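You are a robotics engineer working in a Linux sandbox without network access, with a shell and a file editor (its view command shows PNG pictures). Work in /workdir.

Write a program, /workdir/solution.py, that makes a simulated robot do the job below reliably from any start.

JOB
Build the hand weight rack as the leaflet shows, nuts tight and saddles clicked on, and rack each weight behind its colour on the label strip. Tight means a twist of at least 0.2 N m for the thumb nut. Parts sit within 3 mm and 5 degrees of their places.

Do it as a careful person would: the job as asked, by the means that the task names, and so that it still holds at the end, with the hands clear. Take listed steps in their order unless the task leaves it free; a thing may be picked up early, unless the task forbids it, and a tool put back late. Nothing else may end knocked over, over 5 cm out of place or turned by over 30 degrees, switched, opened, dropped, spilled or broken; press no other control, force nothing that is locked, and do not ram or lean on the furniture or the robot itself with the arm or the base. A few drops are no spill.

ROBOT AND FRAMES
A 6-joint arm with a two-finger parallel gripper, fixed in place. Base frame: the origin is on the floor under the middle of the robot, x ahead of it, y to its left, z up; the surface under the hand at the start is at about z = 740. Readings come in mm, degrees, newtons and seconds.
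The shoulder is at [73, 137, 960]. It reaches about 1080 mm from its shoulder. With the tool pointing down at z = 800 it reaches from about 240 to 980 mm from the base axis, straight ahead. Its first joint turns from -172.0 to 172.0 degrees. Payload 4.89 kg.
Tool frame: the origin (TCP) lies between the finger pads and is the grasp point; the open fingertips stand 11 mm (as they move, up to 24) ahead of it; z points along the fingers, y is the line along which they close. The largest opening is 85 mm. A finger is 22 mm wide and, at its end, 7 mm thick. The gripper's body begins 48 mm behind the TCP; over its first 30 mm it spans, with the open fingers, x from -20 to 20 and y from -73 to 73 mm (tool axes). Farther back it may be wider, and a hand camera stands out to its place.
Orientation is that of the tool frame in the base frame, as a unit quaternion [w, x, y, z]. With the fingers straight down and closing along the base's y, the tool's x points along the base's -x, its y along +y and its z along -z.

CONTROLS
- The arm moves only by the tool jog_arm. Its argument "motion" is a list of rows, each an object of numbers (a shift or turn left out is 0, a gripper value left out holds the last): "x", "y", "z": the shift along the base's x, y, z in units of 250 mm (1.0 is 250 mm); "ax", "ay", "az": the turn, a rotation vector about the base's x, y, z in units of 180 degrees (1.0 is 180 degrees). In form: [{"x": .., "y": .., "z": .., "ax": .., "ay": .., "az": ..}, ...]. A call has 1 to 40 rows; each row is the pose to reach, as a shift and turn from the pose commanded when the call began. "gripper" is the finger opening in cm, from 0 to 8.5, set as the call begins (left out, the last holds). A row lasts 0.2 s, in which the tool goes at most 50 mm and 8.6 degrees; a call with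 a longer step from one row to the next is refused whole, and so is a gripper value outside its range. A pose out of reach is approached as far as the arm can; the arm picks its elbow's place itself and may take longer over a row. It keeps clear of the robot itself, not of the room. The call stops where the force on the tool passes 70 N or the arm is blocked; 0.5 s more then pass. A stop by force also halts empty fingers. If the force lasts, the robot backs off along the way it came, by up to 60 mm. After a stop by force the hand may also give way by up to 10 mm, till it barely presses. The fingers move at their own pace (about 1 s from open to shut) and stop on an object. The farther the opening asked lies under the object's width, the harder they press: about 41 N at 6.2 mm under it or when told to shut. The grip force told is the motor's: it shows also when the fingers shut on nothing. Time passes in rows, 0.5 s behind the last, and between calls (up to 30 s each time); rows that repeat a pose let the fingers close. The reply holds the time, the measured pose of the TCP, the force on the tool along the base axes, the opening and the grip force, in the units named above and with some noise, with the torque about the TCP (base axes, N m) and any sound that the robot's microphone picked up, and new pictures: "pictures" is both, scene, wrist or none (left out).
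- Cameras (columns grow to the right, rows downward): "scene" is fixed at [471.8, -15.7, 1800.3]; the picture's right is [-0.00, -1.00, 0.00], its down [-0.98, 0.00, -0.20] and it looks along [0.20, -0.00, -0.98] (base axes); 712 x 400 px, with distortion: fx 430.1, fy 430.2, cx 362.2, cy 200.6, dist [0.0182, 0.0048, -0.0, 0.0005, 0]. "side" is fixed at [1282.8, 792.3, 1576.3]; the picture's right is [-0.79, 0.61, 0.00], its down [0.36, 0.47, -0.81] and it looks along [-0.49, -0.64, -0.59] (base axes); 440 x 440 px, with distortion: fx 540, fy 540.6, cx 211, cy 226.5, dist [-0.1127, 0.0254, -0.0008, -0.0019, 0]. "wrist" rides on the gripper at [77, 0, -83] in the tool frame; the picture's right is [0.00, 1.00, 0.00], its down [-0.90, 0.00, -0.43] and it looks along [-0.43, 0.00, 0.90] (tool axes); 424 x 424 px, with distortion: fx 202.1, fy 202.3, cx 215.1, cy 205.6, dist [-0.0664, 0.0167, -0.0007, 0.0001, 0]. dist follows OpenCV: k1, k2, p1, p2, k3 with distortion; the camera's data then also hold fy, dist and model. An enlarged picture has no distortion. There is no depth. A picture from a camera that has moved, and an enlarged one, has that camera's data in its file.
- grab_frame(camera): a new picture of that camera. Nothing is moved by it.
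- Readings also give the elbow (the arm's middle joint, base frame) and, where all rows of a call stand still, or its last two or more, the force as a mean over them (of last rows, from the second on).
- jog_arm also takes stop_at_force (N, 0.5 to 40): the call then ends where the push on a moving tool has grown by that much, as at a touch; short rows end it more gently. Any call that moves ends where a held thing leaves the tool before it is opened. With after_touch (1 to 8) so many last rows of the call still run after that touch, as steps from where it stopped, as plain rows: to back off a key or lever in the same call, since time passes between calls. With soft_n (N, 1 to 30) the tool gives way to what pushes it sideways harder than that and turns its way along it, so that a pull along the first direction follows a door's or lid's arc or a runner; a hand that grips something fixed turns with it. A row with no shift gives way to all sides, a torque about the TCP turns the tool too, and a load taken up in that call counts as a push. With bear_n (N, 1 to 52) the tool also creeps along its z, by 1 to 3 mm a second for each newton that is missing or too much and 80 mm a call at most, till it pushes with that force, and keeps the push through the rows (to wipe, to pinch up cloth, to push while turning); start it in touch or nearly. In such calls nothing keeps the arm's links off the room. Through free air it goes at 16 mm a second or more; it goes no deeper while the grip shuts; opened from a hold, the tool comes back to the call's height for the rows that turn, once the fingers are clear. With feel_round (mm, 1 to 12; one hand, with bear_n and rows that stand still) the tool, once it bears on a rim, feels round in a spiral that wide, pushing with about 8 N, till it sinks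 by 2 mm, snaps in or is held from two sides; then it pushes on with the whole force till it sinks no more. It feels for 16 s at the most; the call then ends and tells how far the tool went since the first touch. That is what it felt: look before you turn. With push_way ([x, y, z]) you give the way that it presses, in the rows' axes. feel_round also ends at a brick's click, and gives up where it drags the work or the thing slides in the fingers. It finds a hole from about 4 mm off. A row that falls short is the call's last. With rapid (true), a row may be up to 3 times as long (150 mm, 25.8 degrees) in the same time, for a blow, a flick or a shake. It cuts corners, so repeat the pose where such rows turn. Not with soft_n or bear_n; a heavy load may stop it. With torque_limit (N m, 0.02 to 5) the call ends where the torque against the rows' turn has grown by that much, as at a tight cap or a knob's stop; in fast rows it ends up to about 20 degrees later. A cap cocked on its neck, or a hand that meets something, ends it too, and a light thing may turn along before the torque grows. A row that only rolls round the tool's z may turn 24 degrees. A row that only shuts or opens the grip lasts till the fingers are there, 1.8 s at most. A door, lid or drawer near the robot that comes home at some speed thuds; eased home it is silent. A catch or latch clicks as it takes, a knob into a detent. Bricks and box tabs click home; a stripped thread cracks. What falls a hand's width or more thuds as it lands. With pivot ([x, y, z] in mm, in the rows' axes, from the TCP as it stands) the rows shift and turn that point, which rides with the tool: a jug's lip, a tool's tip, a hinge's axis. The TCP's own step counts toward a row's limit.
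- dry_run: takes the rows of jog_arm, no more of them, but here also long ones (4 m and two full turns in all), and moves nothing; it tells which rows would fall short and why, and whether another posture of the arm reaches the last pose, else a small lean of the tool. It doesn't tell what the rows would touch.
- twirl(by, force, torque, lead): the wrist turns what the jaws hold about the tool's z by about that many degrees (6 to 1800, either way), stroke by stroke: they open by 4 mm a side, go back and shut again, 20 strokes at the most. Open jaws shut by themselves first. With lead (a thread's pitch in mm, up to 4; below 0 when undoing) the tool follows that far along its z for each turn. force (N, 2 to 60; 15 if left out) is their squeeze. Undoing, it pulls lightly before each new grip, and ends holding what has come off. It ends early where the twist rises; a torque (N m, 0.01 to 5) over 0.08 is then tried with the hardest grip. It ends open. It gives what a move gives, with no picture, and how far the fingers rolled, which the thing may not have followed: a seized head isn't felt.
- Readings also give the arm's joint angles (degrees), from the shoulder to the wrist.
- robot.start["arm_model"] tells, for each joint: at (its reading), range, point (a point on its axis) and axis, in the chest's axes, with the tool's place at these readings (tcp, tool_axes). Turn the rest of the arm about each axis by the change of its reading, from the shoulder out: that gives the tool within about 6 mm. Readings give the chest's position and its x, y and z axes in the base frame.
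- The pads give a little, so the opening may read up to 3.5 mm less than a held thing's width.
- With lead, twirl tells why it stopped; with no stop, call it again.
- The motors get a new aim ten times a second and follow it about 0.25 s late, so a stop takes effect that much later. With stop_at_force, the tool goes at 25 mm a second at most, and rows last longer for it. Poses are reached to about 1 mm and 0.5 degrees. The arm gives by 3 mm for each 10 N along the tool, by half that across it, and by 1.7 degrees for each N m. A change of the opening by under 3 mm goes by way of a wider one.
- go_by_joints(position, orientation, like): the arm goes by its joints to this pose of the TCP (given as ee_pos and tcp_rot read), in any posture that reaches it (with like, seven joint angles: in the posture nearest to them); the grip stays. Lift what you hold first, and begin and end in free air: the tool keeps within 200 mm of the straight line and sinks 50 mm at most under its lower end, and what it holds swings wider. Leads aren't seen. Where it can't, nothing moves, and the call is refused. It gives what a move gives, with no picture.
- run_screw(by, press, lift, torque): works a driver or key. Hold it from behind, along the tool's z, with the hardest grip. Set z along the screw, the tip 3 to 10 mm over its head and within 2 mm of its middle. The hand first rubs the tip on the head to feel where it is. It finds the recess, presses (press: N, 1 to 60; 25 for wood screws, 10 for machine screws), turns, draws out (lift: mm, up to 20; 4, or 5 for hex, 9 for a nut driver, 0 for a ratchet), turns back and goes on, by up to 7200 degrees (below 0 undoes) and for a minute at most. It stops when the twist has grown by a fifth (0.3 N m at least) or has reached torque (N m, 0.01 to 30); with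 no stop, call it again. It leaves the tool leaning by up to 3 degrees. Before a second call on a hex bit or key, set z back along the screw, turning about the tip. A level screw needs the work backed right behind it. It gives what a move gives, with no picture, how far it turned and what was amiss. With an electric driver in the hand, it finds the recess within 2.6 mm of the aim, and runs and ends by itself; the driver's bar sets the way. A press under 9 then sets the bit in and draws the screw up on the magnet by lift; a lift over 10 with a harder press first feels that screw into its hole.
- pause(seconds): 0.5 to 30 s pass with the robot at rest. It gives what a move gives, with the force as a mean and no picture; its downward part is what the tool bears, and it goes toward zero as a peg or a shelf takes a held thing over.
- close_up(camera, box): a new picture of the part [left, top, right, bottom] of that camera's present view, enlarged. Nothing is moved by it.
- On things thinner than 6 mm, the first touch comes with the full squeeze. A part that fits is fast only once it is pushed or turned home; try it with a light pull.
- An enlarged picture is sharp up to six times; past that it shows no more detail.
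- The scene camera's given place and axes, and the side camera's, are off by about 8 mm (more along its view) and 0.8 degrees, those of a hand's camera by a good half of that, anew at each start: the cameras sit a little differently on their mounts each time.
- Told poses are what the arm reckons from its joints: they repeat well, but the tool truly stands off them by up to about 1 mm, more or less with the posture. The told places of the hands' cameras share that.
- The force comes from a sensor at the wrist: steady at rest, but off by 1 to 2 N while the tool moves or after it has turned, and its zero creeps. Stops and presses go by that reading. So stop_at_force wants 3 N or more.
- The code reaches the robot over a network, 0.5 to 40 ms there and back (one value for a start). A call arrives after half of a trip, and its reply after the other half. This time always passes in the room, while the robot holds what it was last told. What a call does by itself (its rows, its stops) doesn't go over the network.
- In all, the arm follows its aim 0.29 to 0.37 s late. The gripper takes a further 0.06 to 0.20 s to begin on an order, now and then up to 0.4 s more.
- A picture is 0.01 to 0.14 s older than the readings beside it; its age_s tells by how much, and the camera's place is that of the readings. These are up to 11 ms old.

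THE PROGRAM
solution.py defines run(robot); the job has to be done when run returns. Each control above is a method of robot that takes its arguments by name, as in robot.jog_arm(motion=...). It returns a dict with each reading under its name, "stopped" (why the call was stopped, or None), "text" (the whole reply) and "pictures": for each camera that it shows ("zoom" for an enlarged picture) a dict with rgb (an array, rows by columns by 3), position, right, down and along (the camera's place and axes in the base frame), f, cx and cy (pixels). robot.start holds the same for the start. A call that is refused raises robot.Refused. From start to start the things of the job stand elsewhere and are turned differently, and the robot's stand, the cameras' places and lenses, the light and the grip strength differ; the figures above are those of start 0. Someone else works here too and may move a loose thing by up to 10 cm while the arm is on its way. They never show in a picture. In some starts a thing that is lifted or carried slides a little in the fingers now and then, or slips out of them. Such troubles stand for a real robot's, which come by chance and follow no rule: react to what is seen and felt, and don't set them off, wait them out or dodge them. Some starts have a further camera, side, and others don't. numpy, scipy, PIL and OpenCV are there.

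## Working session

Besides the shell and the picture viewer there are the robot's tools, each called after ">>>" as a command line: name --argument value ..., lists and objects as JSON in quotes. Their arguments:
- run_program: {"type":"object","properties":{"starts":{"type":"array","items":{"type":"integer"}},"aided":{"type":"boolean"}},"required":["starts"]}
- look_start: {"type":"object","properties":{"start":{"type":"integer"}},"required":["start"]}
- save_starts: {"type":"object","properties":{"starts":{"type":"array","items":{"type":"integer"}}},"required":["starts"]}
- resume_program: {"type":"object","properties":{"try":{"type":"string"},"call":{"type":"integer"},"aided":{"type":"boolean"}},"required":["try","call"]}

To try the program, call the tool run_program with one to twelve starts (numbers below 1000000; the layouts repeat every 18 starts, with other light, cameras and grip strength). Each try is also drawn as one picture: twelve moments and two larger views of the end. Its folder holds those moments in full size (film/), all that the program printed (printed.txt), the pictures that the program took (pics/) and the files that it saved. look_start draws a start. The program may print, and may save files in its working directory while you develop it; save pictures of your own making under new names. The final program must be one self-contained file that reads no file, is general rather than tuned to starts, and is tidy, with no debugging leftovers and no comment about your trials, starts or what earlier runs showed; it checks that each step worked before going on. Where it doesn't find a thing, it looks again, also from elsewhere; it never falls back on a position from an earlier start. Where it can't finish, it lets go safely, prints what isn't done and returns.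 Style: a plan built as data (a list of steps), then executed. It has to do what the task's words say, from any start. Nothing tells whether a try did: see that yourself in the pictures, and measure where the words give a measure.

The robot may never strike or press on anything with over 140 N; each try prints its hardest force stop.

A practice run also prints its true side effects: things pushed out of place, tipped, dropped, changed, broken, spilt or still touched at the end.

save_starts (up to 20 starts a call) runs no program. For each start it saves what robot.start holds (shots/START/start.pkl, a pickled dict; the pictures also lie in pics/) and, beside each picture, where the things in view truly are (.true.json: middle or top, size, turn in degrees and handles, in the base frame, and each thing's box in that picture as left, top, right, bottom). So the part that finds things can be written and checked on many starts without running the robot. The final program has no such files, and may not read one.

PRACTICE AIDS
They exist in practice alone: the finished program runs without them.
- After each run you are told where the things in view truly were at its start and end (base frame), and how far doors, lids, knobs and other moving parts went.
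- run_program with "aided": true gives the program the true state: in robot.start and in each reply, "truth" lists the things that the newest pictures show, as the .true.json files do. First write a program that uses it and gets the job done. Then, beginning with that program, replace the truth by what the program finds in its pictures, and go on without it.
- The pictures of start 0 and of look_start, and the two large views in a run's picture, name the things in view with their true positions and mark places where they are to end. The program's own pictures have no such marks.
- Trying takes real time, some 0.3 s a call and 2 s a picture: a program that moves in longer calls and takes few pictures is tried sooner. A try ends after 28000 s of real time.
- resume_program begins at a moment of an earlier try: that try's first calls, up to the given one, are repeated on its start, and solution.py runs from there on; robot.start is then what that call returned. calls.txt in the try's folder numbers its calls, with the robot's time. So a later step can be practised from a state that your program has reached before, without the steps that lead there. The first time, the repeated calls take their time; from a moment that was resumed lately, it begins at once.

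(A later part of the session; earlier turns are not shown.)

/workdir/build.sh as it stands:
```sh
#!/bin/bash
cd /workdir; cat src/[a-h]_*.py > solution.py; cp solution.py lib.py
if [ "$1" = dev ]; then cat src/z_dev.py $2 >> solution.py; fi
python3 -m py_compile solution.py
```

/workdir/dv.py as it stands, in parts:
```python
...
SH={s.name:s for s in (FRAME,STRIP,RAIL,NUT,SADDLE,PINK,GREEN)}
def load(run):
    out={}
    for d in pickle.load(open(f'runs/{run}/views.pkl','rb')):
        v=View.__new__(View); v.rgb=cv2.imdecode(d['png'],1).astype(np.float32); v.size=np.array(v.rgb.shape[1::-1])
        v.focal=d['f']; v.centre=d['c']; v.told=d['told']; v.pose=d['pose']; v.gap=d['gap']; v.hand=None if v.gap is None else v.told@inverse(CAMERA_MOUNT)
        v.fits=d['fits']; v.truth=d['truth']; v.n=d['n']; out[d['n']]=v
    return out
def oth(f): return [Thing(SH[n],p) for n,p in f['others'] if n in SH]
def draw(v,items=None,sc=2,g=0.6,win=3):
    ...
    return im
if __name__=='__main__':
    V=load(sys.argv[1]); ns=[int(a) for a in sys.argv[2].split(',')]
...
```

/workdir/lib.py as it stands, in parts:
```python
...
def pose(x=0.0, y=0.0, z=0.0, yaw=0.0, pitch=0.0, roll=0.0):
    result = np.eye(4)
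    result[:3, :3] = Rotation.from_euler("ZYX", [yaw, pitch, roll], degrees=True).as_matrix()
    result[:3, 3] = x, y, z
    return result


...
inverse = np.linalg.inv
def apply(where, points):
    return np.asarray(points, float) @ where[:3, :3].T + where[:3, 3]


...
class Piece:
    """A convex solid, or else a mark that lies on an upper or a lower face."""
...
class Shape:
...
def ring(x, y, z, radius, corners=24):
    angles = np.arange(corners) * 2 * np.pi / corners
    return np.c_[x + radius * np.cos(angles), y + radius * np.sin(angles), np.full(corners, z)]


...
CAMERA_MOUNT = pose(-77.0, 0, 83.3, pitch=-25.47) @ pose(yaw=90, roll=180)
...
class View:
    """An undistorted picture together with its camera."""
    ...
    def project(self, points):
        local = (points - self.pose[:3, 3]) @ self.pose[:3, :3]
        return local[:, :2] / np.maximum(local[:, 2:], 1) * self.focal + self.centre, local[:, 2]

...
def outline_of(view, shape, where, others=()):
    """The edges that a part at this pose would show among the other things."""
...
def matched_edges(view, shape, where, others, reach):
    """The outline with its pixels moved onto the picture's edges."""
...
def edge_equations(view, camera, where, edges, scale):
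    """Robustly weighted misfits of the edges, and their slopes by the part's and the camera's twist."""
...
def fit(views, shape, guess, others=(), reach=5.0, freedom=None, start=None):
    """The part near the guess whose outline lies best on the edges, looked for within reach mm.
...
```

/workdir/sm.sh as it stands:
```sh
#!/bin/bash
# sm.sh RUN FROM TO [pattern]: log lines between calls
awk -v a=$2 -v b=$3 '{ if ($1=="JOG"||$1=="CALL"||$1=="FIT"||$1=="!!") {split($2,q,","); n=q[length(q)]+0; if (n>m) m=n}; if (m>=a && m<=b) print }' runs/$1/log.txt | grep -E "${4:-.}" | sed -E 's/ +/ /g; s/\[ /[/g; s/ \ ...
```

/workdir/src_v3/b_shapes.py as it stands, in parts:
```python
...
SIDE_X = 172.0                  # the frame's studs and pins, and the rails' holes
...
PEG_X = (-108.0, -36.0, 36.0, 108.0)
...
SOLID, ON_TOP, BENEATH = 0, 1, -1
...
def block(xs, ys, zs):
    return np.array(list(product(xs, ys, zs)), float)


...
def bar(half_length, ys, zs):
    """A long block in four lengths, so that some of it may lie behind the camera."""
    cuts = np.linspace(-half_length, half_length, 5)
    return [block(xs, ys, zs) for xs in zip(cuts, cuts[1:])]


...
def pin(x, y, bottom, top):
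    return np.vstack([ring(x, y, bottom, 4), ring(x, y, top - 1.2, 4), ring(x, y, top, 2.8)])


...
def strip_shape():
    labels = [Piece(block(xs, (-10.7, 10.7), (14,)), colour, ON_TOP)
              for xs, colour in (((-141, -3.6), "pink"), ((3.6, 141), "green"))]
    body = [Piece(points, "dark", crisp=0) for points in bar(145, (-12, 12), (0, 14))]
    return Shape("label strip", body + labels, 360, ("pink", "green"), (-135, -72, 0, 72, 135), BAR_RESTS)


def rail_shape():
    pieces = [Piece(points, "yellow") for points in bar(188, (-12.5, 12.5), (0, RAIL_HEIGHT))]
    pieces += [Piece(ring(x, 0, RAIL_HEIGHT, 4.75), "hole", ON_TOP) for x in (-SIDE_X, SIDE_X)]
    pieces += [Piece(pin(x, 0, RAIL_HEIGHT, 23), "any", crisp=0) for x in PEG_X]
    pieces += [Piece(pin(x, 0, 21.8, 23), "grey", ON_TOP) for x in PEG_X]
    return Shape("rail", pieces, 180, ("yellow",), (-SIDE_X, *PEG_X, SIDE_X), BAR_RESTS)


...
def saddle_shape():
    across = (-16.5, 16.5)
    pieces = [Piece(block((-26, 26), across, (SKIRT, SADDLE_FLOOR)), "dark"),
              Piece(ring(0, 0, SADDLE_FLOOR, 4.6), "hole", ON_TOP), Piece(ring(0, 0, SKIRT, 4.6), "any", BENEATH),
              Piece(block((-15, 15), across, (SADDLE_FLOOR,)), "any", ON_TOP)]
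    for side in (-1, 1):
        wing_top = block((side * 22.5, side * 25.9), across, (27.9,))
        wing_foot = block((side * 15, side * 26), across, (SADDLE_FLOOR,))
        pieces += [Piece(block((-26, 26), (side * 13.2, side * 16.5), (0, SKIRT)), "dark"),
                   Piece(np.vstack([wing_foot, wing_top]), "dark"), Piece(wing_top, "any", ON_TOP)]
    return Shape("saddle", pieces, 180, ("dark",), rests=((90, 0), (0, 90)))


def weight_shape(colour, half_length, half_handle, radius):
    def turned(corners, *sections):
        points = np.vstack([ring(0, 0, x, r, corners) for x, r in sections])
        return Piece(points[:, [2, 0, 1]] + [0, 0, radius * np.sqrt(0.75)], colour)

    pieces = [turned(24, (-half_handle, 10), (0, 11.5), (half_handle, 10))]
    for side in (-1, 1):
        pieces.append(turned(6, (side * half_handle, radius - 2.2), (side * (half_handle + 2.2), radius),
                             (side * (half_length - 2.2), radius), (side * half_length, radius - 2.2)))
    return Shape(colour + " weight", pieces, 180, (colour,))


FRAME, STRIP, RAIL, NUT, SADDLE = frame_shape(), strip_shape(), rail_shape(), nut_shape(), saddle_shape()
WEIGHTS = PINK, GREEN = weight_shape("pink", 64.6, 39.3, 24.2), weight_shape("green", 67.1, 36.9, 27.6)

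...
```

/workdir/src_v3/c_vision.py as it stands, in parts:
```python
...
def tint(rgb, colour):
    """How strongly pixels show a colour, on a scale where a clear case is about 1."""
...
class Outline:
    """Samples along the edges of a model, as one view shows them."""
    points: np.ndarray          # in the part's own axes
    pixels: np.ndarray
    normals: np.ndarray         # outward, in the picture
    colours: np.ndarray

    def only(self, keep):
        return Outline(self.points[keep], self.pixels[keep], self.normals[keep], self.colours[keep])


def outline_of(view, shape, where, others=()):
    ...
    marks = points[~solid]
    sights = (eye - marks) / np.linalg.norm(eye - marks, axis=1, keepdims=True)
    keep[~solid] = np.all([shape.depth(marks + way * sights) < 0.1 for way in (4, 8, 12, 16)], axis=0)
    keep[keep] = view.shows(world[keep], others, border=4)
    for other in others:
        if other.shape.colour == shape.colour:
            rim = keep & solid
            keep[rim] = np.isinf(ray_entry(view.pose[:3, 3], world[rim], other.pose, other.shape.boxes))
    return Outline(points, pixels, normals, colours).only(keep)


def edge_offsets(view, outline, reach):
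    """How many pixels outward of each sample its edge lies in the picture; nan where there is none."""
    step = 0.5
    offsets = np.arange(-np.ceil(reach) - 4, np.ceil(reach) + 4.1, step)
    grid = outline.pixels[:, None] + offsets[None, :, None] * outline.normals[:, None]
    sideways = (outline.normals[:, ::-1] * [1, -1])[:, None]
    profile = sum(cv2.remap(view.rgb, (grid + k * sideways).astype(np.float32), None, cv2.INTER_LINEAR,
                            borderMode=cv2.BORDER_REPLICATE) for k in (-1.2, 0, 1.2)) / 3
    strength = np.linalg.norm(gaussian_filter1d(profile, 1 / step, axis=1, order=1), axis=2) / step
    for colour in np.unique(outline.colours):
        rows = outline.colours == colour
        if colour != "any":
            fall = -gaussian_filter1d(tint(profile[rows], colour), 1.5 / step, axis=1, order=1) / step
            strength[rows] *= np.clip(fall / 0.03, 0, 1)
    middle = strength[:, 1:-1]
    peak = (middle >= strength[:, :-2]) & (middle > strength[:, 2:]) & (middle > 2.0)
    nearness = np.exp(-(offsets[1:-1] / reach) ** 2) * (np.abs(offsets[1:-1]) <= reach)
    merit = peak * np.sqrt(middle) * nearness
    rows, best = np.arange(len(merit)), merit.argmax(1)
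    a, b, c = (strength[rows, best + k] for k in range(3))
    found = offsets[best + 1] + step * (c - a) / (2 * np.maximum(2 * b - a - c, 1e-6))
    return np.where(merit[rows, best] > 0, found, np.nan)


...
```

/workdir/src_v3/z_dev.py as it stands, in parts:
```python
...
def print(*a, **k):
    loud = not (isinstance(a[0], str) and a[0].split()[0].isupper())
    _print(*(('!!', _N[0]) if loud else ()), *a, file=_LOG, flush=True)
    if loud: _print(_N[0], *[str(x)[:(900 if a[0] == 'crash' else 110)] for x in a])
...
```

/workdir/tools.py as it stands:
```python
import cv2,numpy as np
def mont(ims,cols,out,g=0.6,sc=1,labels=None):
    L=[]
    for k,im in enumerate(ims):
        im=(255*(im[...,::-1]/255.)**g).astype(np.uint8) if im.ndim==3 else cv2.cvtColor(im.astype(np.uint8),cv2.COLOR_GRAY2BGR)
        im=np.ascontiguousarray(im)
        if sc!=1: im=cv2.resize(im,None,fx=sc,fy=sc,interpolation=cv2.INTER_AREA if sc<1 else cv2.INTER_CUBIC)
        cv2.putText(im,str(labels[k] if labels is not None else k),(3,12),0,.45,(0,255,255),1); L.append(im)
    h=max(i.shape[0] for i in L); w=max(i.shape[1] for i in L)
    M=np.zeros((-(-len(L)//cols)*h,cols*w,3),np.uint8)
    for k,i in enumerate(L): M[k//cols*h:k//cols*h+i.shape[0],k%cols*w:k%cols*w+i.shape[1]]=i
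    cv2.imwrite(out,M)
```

View /workdir/v/a.png

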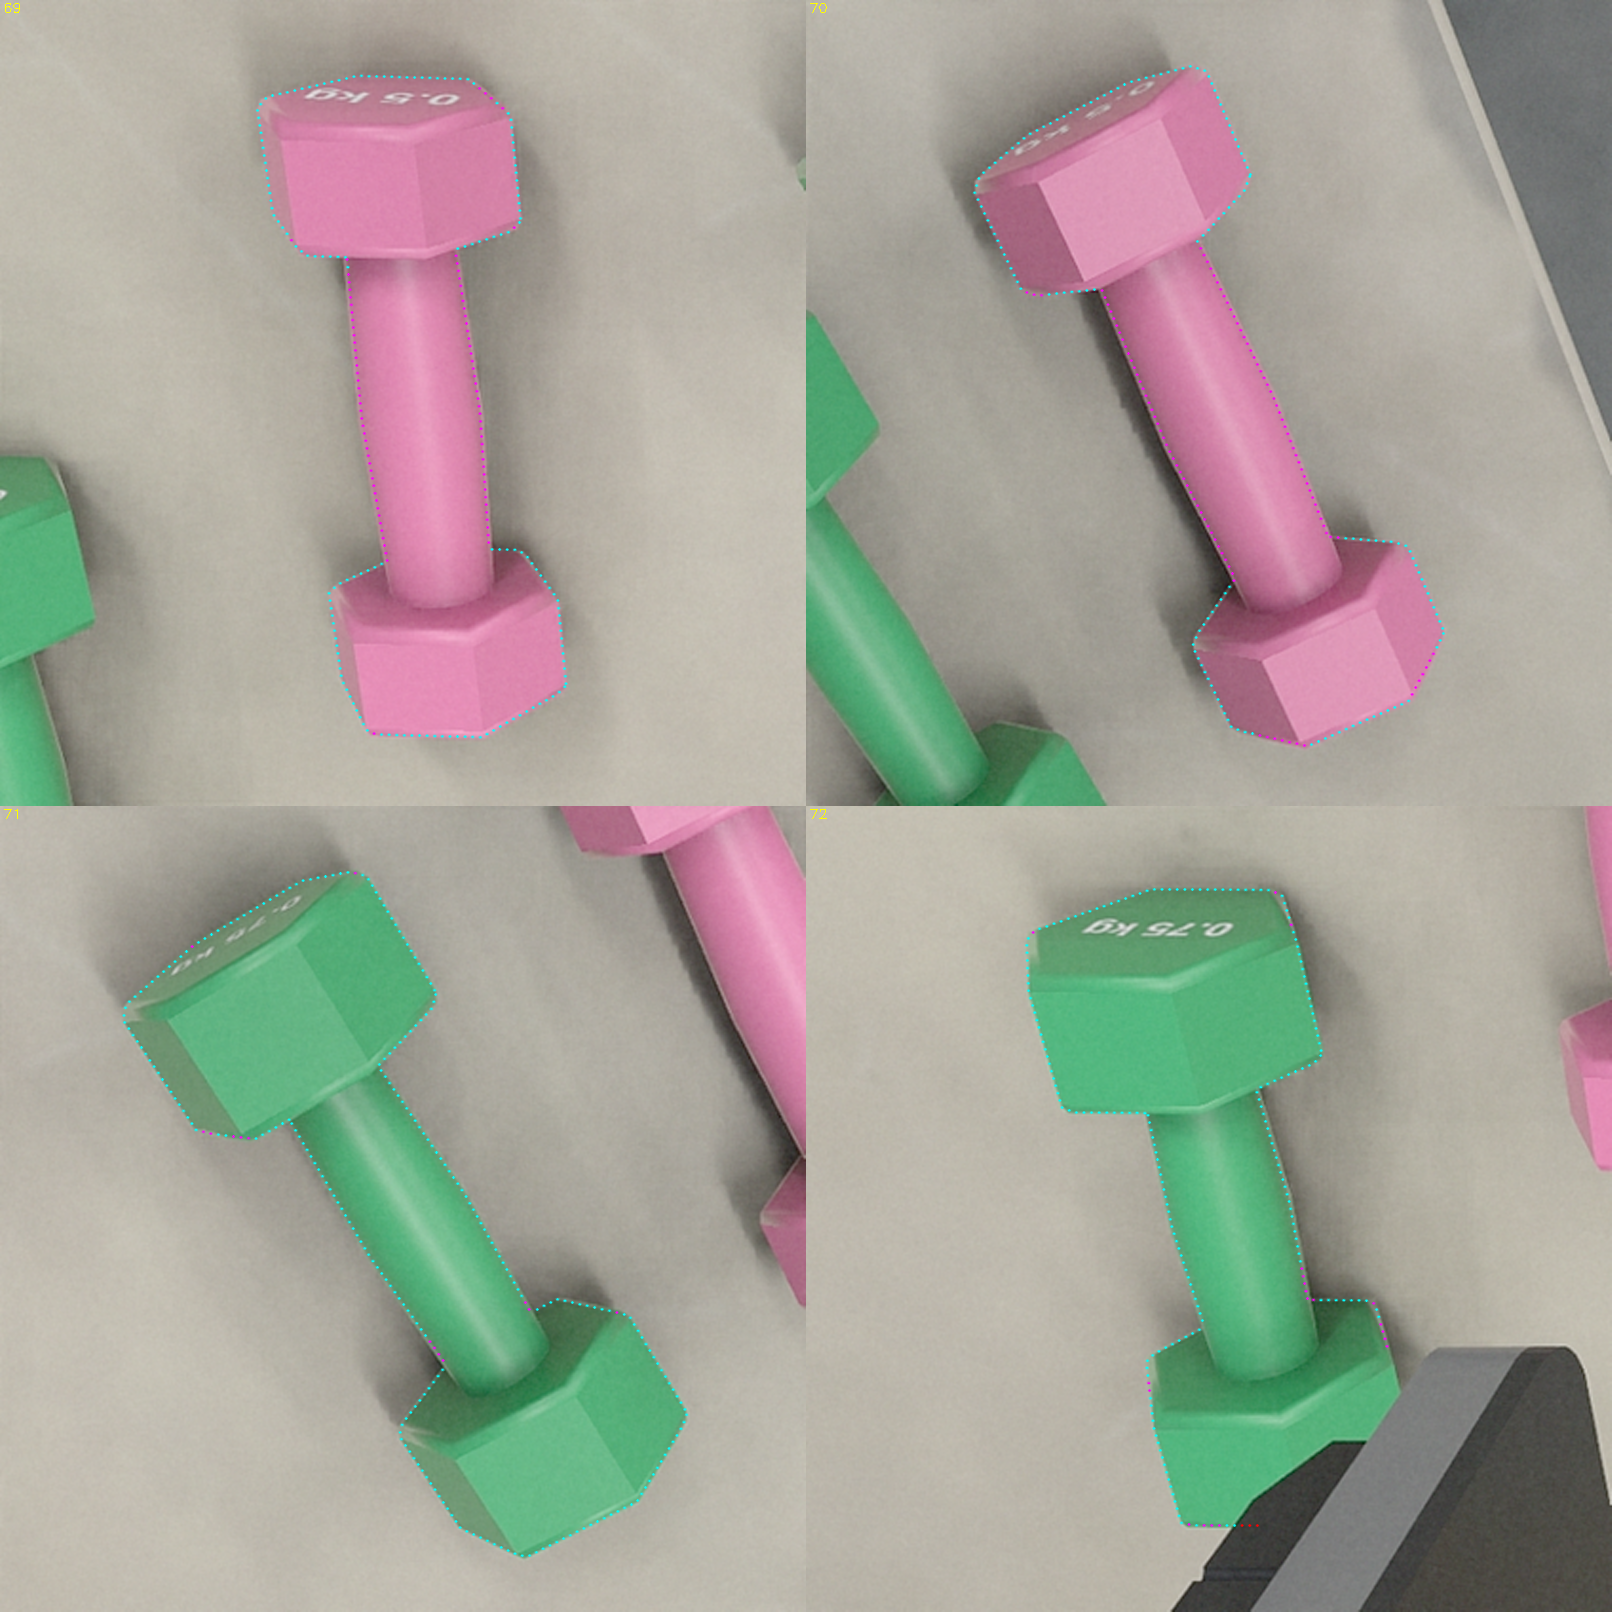

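```bash
cd /workdir && export OMP_NUM_THREADS=1; cat > mkset.py <<'E'
# collects logged fits of batch into one light pickle
import glob,sys
from dv import *
out=[]
for r in sorted(glob.glob('runs/'+sys.argv[1]+'*')):
    D={d['n']:d for d in pickle.load(open(r+'/views.pkl','rb'))}
    for d in D.values():
        for f in d['fits']:
            if f['ns'][0]==d['n'] and f['shape'] in SH:
                out.append(dict(run=r[5:],f=f,views=[{k:x for k,x in D[n].items() if k not in('fits','truth')} for n in f['ns']]))
pickle.dump(out,open('set%s.pkl'%sys.argv[1],'wb')); print(len(out))
import collections
print(collections.Counter((o['f']['shape'],tuple(o['f']['who'][-2:])) for o in out))
E
python3 mkset.py 014; cat >> dv.py <<'E'
def mkview(d):
    v=View.__new__(View); v.rgb=cv2.imdecode(d['png'],1).astype(np.float32); v.size=np.array(v.rgb.shape[1::-1])
    v.focal=d['f']; v.centre=d['c']; v.told=d['told']; v.pose=d['pose']; v.gap=d['gap']; v.hand=None if v.gap is None else v.told@inverse(CAMERA_MOUNT); v.n=d['n']; v.fits=[]
    return v
E
cat > refit.py <<'E'
from dv import *
from scipy.spatial import cKDTree
S=pickle.load(open('set014.pkl','rb'))
def refit(name,make,p,whos,N=40,its=4,free=(0,1,5)):
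    items=[o for o in S if o['f']['shape']==name and o['f']['who'][-2] in whos and o['f']['match']>.55]
    items=items[::max(1,len(items)//N)]
    data=[[[mkview(d) for d in o['views']],o['f']['pose'],oth(o['f'])] for o in items]
    keys=list(p); x=np.array([p[k] for k in keys],float)
    for it in range(its):
        sh=make(**dict(zip(keys,x))); var=[make(**dict(zip(keys,x+0.15*np.eye(len(x))[i]))) for i in range(len(x))]
        A=np.eye(len(x))*5; b=np.zeros(len(x)); ms=[]
        for dd in data:
            views,P,O=dd
            t=fit(views,sh,P,O,1.5); P=dd[1]=t.pose; ms.append(t.match)
            Js,rs=[],[]
            for v in views:
                win=max(2.5,0.8*v.focal/np.linalg.norm(P[:3,3]-v.pose[:3,3]))
                e=matched_edges(v,sh,P,O,win)
                if len(e.points)<10: continue
                def mis(s):
                    ol=outline_of(v,s,P,()); k=cKDTree(np.c_[ol.pixels,ol.normals*6]).query(np.c_[v.project(apply(P,e.points))[0],e.normals*6])[1]
                    return ((ol.pixels[k]-e.pixels)*ol.normals[k]).sum(1)
                m0=mis(sh); sc=win/4; w=1/(sc*(1+(m0/(2*sc))**2))
                r,Jp,_=edge_equations(v,v.pose,P,e,sc)
                lim=2*v.focal/np.linalg.norm(P[:3,3]-v.pose[:3,3])
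                Js.append(np.c_[np.array([np.clip((mis(s)-m0)/0.15,-lim,lim) for s in var]).T*w[:,None],Jp[:,list(free)]]); rs.append(r)
            if not Js: continue
            J=np.vstack(Js); r=np.concatenate(rs); H=J.T@J+1e-3*np.eye(J.shape[1]); g=J.T@r; n=len(x)
            K=H[:n,n:]@np.linalg.inv(H[n:,n:]); A+=H[:n,:n]-K@H[n:,:n]; b+=g[:n]-K@g[n:]
        print(name,len(data),dict(zip(keys,x.round(2).tolist())),'match',np.percentile(ms,[0,10,50]).round(2))
        x=x-np.linalg.solve(A,b)
def wt(colour):
    def make(L,a,R,c,c2,h0,h1,h2):
        def turned(corners,*sections):
            points=np.vstack([ring(0,0,x,r,corners) for x,r in sections]); return Piece(points[:,[2,0,1]]+[0,0,R*np.sqrt(.75)],colour)
        ps=[turned(24,(-a,h0),(-a/2,h2),(0,h1),(a/2,h2),(a,h0))]
        for s in(-1,1): ps.append(turned(6,(s*a,R-c),(s*(a+c2),R),(s*(L-c2),R),(s*L,R-c)))
        return Shape(colour+' weight',ps,180,(colour,))
    return make
if __name__=='__main__':
    refit('pink weight',wt('pink'),dict(L=64.6,a=39.3,R=24.2,c=2.2,c2=2.2,h0=10.4,h1=12,h2=11.3),('take','scan'))
    refit('green weight',wt('green'),dict(L=67.1,a=36.9,R=27.6,c=2.2,c2=2.2,h0=10.4,h1=12,h2=11.3),('take','scan'))
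E
time python3 refit.py
```

```text
2627
Counter({('saddle', ('survey', 'scan')): 332, ('saddle', ('measure_held', 'examine')): 285, ('pink weight', ('identify', 'fit_tumbled')): 204, ('thumb nut', ('survey', 'scan')): 115, ('saddle', ('scan', 'examine')): 113, ('rail', ('mount', 'measure_carrier')): 105, ('rail', ('survey', 'scan')): 103, ('frame', ('do', 'measure_frame')): 100, ('label strip', ('identify', 'fit_tumbled')): 96, ('pink weight', ('survey', 'scan')): 82, ('green weight', ('survey', 'scan')): 80, ('rail', ('scan', 'examine')): 78, ('pink weight', ('scan', 'examine')): 64, ('saddle', ('take', 'examine')): 57, ('saddle', ('pick_up', 'examine')): 57, ('saddle', ('inspect', 'examine')): 56, ('pink weight', ('measure_held', 'examine')): 50, ('label strip', ('scan', 'examine')): 45, ('label strip', ('take', 'examine')): 40, ('label strip', ('survey', 'scan')): 34, ('thumb nut', ('scan', 'examine')): 33, ('label strip', ('measure_held', 'examine')): 32, ('rail', ('take', 'examine')): 32, ('rail', ('pick_up', 'examine')): 32, ('green weight', ('scan', 'examine')): 31, ('rail', ('measure_held', 'examine')): 30, ('rail', ('inspect', 'examine')): 30, ('label strip', ('inspect', 'examine')): 29, ('pink weight', ('inspect', 'examine')): 28, ('green weight', ('inspect', 'examine')): 28, ('label strip', ('pick_up', 'examine')): 24, ('thumb nut', ('identify', 'fit_tumbled')): 24, ('thumb nut', ('pick_up', 'examine')): 23, ('thumb nut', ('inspect', 'examine')): 20, ('green weight', ('take', 'examine')): 20, ('green weight', ('pick_up', 'examine')): 19, ('thumb nut', ('measure_held', 'examine')): 18, ('pink weight', ('take', 'examine')): 16, ('pink weight', ('pick_up', 'examine')): 16, ('thumb nut', ('take', 'examine')): 15, ('green weight', ('measure_held', 'examine')): 15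, ('frame', ('find_frame', 'spot_frame')): 12, ('label strip', ('attempt', 'inspect')): 3, ('label strip', ('review', 'inspect')): 1})
pink weight 73 {'L': 64.6, 'a': 39.3, 'R': 24.2, 'c': 2.2, 'c2': 2.2, 'h0': 10.4, 'h1': 12.0, 'h2': 11.3} match [0.82 0.88 0.93]
pink weight 73 {'L': 64.69, 'a': 39.27, 'R': 24.26, 'c': 2.17, 'c2': 2.29, 'h0': 10.53, 'h1': 12.02, 'h2': 11.31} match [0.86 0.9  0.96]
pink weight 73 {'L': 64.71, 'a': 39.27, 'R': 24.28, 'c': 2.11, 'c2': 2.33, 'h0': 10.56, 'h1': 12.02, 'h2': 11.3} match [0.86 0.91 0.97]
pink weight 73 {'L': 64.7, 'a': 39.27, 'R': 24.28, 'c': 2.05, 'c2': 2.35, 'h0': 10.57, 'h1': 12.02, 'h2': 11.31} match [0.85 0.92 0.97]
green weight 51 {'L': 67.1, 'a': 36.9, 'R': 27.6, 'c': 2.2, 'c2': 2.2, 'h0': 10.4, 'h1': 12.0, 'h2': 11.3} match [0.62 0.77 0.88]
green weight 51 {'L': 67.18, 'a': 36.9, 'R': 27.67, 'c': 2.16, 'c2': 2.36, 'h0': 10.45, 'h1': 11.93, 'h2': 11.24} match [0.72 0.8  0.92]
green weight 51 {'L': 67.22, 'a': 36.9, 'R': 27.69, 'c': 2.12, 'c2': 2.47, 'h0': 10.47, 'h1': 11.89, 'h2': 11.22} match [0.73 0.82 0.92]
green weight 51 {'L': 67.23, 'a': 36.91, 'R': 27.7, 'c': 2.08, 'c2': 2.53, 'h0': 10.48, 'h1': 11.88, 'h2': 11.21} match [0.75 0.82 0.92]
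real	0m38.880s
user	0m38.438s
sys	0m0.436s
```

```bash
cd /workdir && export OMP_NUM_THREADS=1; python3 - <<'E'
import re
p='src/c_vision.py'; s=open(p).read()
s=s.replace('''    colours: np.ndarray

    def only(self, keep):
        return Outline(self.points[keep], self.pixels[keep], self.normals[keep], self.colours[keep])
''','''    colours: np.ndarray
    solid: np.ndarray           # whether it is a solid's edge rather than a mark's

    def only(self, keep):
        return Outline(*(column[keep] for column in vars(self).values()))
''')
s=s.replace("return Outline(points, pixels, normals, colours).only(keep)","return Outline(points, pixels, normals, colours, solid).only(keep)")
s=s.replace('''            strength[rows] *= np.clip(fall / 0.03, 0, 1)
''','''            strength[rows] *= np.clip(fall / 0.03, 0, 1)
        if colour in STRIP.clues:       # only its colour tells a label's edge from the strip's, close beside it
            labels = profile[rows & ~outline.solid]
            vivid = tint(labels, colour) * (labels.mean(2) + 12)
            strength[rows & ~outline.solid] = -gaussian_filter1d(vivid, 1.2 / step, axis=1, order=1) / step
''')
open(p,'w').write(s)
p='src/b_shapes.py'; s=open(p).read()
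s=s.replace("(-half_handle, 10), (0, 11.5), (half_handle, 10)","(-half_handle, 10.5), (0, 12), (half_handle, 10.5)")
s=s.replace('weight_shape("pink", 64.6, 39.3, 24.2), weight_shape("green", 67.1, 36.9, 27.6)','weight_shape("pink", 64.7, 39.3, 24.3), weight_shape("green", 67.2, 36.9, 27.7)')
open(p,'w').write(s)
E
./build.sh dev; cat > refit2.py <<'E'
from refit import *
def strip(w,a,b,z):
    labels = [Piece(block(xs, (-w,w), (z,)), colour, ON_TOP) for xs, colour in (((-b, -a), "pink"), ((a, b), "green"))]
    body = [Piece(points, "dark", crisp=0) for points in bar(145, (-12, 12), (0, z))]
    return Shape("label strip", body + labels, 360, ("pink", "green"))
def rail(L,w,h,r,top,pr):
    pieces = [Piece(points, "yellow") for points in bar(L, (-w,w), (0, h))]
    pieces += [Piece(ring(x, 0, h, r), "hole", ON_TOP) for x in (-SIDE_X, SIDE_X)]
    pieces += [Piece(pin(x, 0, h, top), "any", crisp=0) for x in PEG_X]
    pieces += [Piece(np.vstack([ring(x,0,top-1.2,pr),ring(x,0,top,pr-1.2)]), "grey", ON_TOP) for x in PEG_X]
    return Shape("rail", pieces, 180, ("yellow",))
def saddle(L,w,fl,r,a,b,top,sk,inn):
    across = (-w,w)
    pieces = [Piece(block((-L,L), across, (sk, fl)), "dark"), Piece(ring(0, 0, fl, r), "hole", ON_TOP), Piece(block((-a,a), across, (fl,)), "any", ON_TOP)]
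    for side in (-1, 1):
        wing_top = block((side * b, side * (L-.1)), across, (top,))
        wing_foot = block((side * a, side * L), across, (fl,))
        pieces += [Piece(block((-L,L), (side * inn, side * w), (0, sk)), "dark"), Piece(np.vstack([wing_foot, wing_top]), "dark"), Piece(wing_top, "any", ON_TOP)]
    return Shape("saddle", pieces, 180, ("dark",))
refit('label strip',strip,dict(w=10.7,a=3.6,b=141,z=14),('take','scan','pick_up'),N=100,its=5)
refit('rail',rail,dict(L=188,w=12.5,h=16,r=4.75,top=23,pr=4),('take','scan','pick_up'),N=60)
refit('saddle',saddle,dict(L=26,w=16.5,fl=15,r=4.6,a=15,b=22.5,top=27.9,sk=7,inn=13.2),('take','scan','pick_up'),N=60)
E
time python3 refit2.py
```

```text
label strip 108 {'w': 10.7, 'a': 3.6, 'b': 141.0, 'z': 14.0} match [0.   0.   0.17]
label strip 108 {'w': 10.66, 'a': 3.78, 'b': 140.37, 'z': 14.2} match [0.   0.   0.16]
label strip 108 {'w': 10.66, 'a': 3.82, 'b': 140.31, 'z': 14.15} match [0.   0.   0.16]
label strip 108 {'w': 10.66, 'a': 3.82, 'b': 140.29, 'z': 14.18} match [0.   0.   0.16]
label strip 108 {'w': 10.66, 'a': 3.82, 'b': 140.28, 'z': 14.22} match [0.   0.   0.16]
rail 71 {'L': 188.0, 'w': 12.5, 'h': 16.0, 'r': 4.75, 'top': 23.0, 'pr': 4.0} match [0.56 0.65 0.93]
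rail 71 {'L': 187.77, 'w': 12.4, 'h': 15.91, 'r': 4.58, 'top': 22.56, 'pr': 4.01} match [0.56 0.66 0.93]
rail 71 {'L': 187.72, 'w': 12.38, 'h': 15.86, 'r': 4.55, 'top': 22.43, 'pr': 4.01} match [0.56 0.66 0.93]
rail 71 {'L': 187.7, 'w': 12.38, 'h': 15.85, 'r': 4.54, 'top': 22.37, 'pr': 4.01} match [0.56 0.66 0.94]
saddle 71 {'L': 26.0, 'w': 16.5, 'fl': 15.0, 'r': 4.6, 'a': 15.0, 'b': 22.5, 'top': 27.9, 'sk': 7.0, 'inn': 13.2} match [0.78 0.82 0.92]
saddle 71 {'L': 26.01, 'w': 16.47, 'fl': 14.92, 'r': 4.59, 'a': 15.02, 'b': 22.42, 'top': 27.75, 'sk': 7.28, 'inn': 13.22} match [0.79 0.88 0.95]
saddle 71 {'L': 26.02, 'w': 16.46, 'fl': 14.92, 'r': 4.58, 'a': 15.02, 'b': 22.35, 'top': 27.7, 'sk': 7.37, 'inn': 13.26} match [0.79 0.89 0.95]
saddle 71 {'L': 26.03, 'w': 16.46, 'fl': 14.9, 'r': 4.58, 'a': 15.02, 'b': 22.31, 'top': 27.67, 'sk': 7.37, 'inn': 13.29} match [0.8  0.89 0.95]/workdir/lib.py:464: RuntimeWarning: invalid value encountered in sqrt
  merit = peak * np.sqrt(middle) * nearness

real	2m5.560s
user	2m4.779s
sys	0m0.728s
```

```bash
cd /workdir && export OMP_NUM_THREADS=1; sed -i 's/merit = peak \* np.sqrt(middle) \* nearness/merit = np.sqrt(peak * middle) * nearness/' src/c_vision.py; ./build.sh dev; sed -i "/^refit('rail'/d;/^refit('saddle'/d" refit2.py; python3 refit2.py; cat > x3.py <<'E'
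from refit import *
L=sorted([o for o in S if o['f']['shape']=='rail' and o['f']['who'][-2] in('scan','take') and o['f']['match']>.5],key=lambda o:o['f']['match'])
for o in L[:14]: print(o['run'],o['f']['ns'],o['f']['who'][-2],'%.2f'%o['f']['match'])
E
python3 x3.py
```

```text
label strip 108 {'w': 10.7, 'a': 3.6, 'b': 141.0, 'z': 14.0} match [0.89 0.9  0.94]
label strip 108 {'w': 10.65, 'a': 3.82, 'b': 140.51, 'z': 14.1} match [0.94 0.99 1.  ]
label strip 108 {'w': 10.64, 'a': 3.87, 'b': 140.34, 'z': 14.23} match [0.96 0.99 1.  ]
label strip 108 {'w': 10.64, 'a': 3.87, 'b': 140.29, 'z': 14.28} match [0.96 0.99 1.  ]
label strip 108 {'w': 10.64, 'a': 3.87, 'b': 140.27, 'z': 14.3} match [0.97 1.   1.  ]
014_start190 [240] scan 0.56
014_start190 [250] scan 0.58
014_start190 [300] scan 0.59
014_start190 [260] scan 0.59
014_start189 [79, 80, 81] scan 0.60
014_start190 [290] scan 0.60
014_start190 [270] scan 0.61
014_start190 [280] scan 0.63
014_start183 [43] scan 0.66
014_start187 [82] scan 0.66
014_start187 [48, 49, 50] scan 0.66
014_start181 [44, 45, 46] scan 0.66
014_start191 [44, 45, 46] scan 0.67
014_start189 [78] scan 0.67
```

```bash
cd /workdir && export OMP_NUM_THREADS=1; python3 - <<'E'
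p='src/b_shapes.py'; s=open(p).read()
s=s.replace('block(xs, (-10.7, 10.7), (14,))','block(xs, (-10.65, 10.65), (14.3,))').replace('(((-141, -3.6), "pink"), ((3.6, 141), "green"))','(((-140.3, -3.9), "pink"), ((3.9, 140.3), "green"))')
s=s.replace("RAIL_HEIGHT, 4.75)","RAIL_HEIGHT, 4.6)").replace("block((side * 22.5, side * 25.9), across, (27.9,))","block((side * 22.35, side * 25.9), across, (27.7,))")
s=s.replace("pin(x, 0, 21.8, 23)","pin(x, 0, 21.4, 22.6)")
open(p,'w').write(s)
E
./build.sh dev; python3 dv.py 014_start189 78,79,80,81 1.6 2
```

```text
(no output)
```

View /workdir/v/a.png

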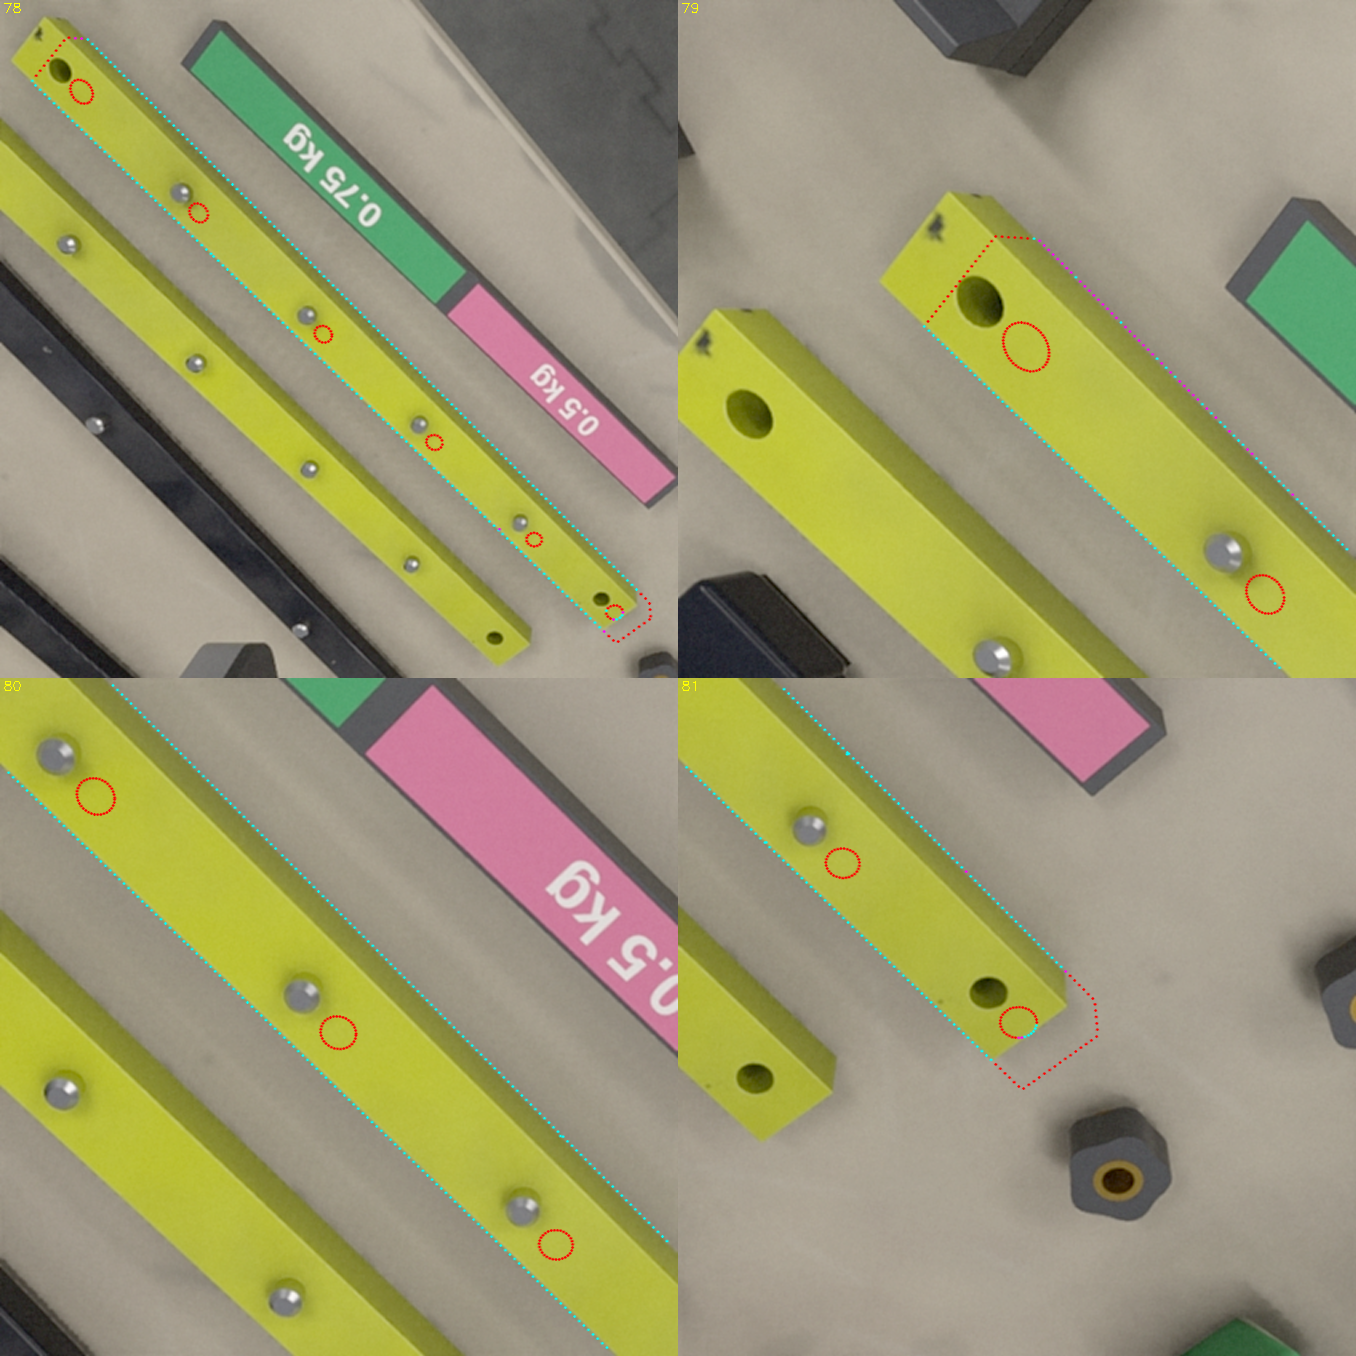

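```bash
cd /workdir && export OMP_NUM_THREADS=1; ./sm.sh 014_start190 222 243 "JOG|CALL|!!" | cut -c1-200; cat > x3.py <<'E'
from dv import *
A=load('014_start190'); B=load('014_start182'); C=load('014_start195')
print([n for n in A if 230<n<245],[n for n in B if 280<n<310],[n for n in C if 204<n<240])
mont([draw(v,[],sc=1.3) for v in (A[239],A[240],B[max(n for n in B if n<307)],B[[n for n in B if n<307][-3]],C[[n for n in C if n>216][0]],C[[n for n in C if n<235][-3]])],3,'v/a.png',1,1,list(range(6)))
E
python3 x3.py
```

```text
CALL 222 jog_arm {'stop_at_force': 6} t 249.1 [571.5, 6.5, 766.0] F [0.0, -0.7, 0.3] M [0.11, 0.0, 0.02] gap 41.6 0.1 
JOG 222 take reach_round feel [572 6 766.] y47 t0 by [-0.16 -0.14 -25.21] err [-0.14 0.14 0.41] [-0.3 -0.24 0.23] gap 41.6 F [0.0, -0.7, 0.3]
JOG 223 reach_round settle move [572 6 766.] y47 t0 by [0.14 -0.14 -0.41] err [-0.14 0.04 0.41] [0.18 0.09 0.23] gap 41.6 F [-0.2, -0.8, -0.1]
CALL 224 jog_arm {'gripper': 0.0} t 251.4 [571.4, 6.5, 766.0] F [-0.3, -0.7, 0.6] M [0.09, -0.04, -0.02] gap 24.8 35.0 
JOG 224 take pick_up grip [572 6 766.] y46 t0 by [0 0 0.] err [-0.1 0.1 0.] [0 0 -0.11] gap 24.8 F [-0.3, -0.7, 0.6]
CALL 229 jog_arm {'stop_at_force': 18} t 253.6 [571.3, 6.4, 785.5] F [-0.5, 0.9, -4.3] M [-0.12, -0.06, -0.01] gap 24.8 34.9 
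JOG 229 take pick_up feel [572 6 786.] y47 t0 by [0 0 20.] err [-0.1 -0.1 -0.5] [0.05 -0.09 0.09] gap 24.8 F [-0.5, 0.9, -4.3]
JOG 230 mount travel move [572 6 883.] y47 t0 by [0 0 96.96] err [0 0.1 0.34] [0 0 0.] gap 24.8 F [-0.5, 0.5, -3.8]
CALL 231 jog_arm {} t 257.7 [740.6, -167.2, 882.9] F [0.1, 0.3, -0.6] M [-0.06, 0.0, 0.0] gap 0.0 23.3 stopped in row 10: the held thing left the tool; the commanded pose
JOG 231 mount travel move [741 -168 883.] y41 t0 by [196.9 -201.58 -0.34] err [-27.6 27.88 0.44] [-0.16 0.45 0.61] gap 0.0 F [0.1, 0.3, -0.6]
!! 231 back rail: a move was stopped (stopped in row 10: the held thing left the tool; the commanded pose is now the measured one)
JOG 232 do free_hand move [740 -166 889.] y41 t1 by [0.05 0 6.5] err [-1.55 1.8 -0.8] [0.22 0.08 0.15] gap 0.0 F [-0.1, 0.7, -0.8]
JOG 233 look_at_ends rise move [740 -166 930.] y41 t1 by [0 0 40.8] err [-0.2 0.1 0.4] [0 0 0.] gap 0.0 F [-0.3, 0.7, -0.7]
JOG 234 measure_frame look_at_ends move [647 -209 930.] y40 t0 by [-92.92 -43.27 -0.41] err [-0.18 0.17 0.51] [-0.09 -0.29 0.08] gap 0.0 F [0.3, 0.9, -0.3]
JOG 236 measure_frame look_at_ends move [909 13 929.] y40 t0 by [263.19 221.89 -0.16] err [0.01 0.01 -0.74] [0.15 0.42 -0.03] gap 0.0 F [-0.6, 0.6, -0.3]
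JOG 238 scan look_over move [739 -166 1080.] y-14 t0 by [-170.54 -178.72 150.3] err [0.04 -0.38 0.1] [-0.19 -0.21 0.01] gap 0.0 F [0.2, 0.8, -1.1]
!! 243 back rail: the fingers cannot get at the rail
[235, 237, 239, 240, 241, 242, 243] [287, 289, 291, 293, 295, 297, 299, 301, 303, 305, 307, 309] [216, 218, 220, 221, 222, 223, 224, 227, 228, 229, 230, 239]
```

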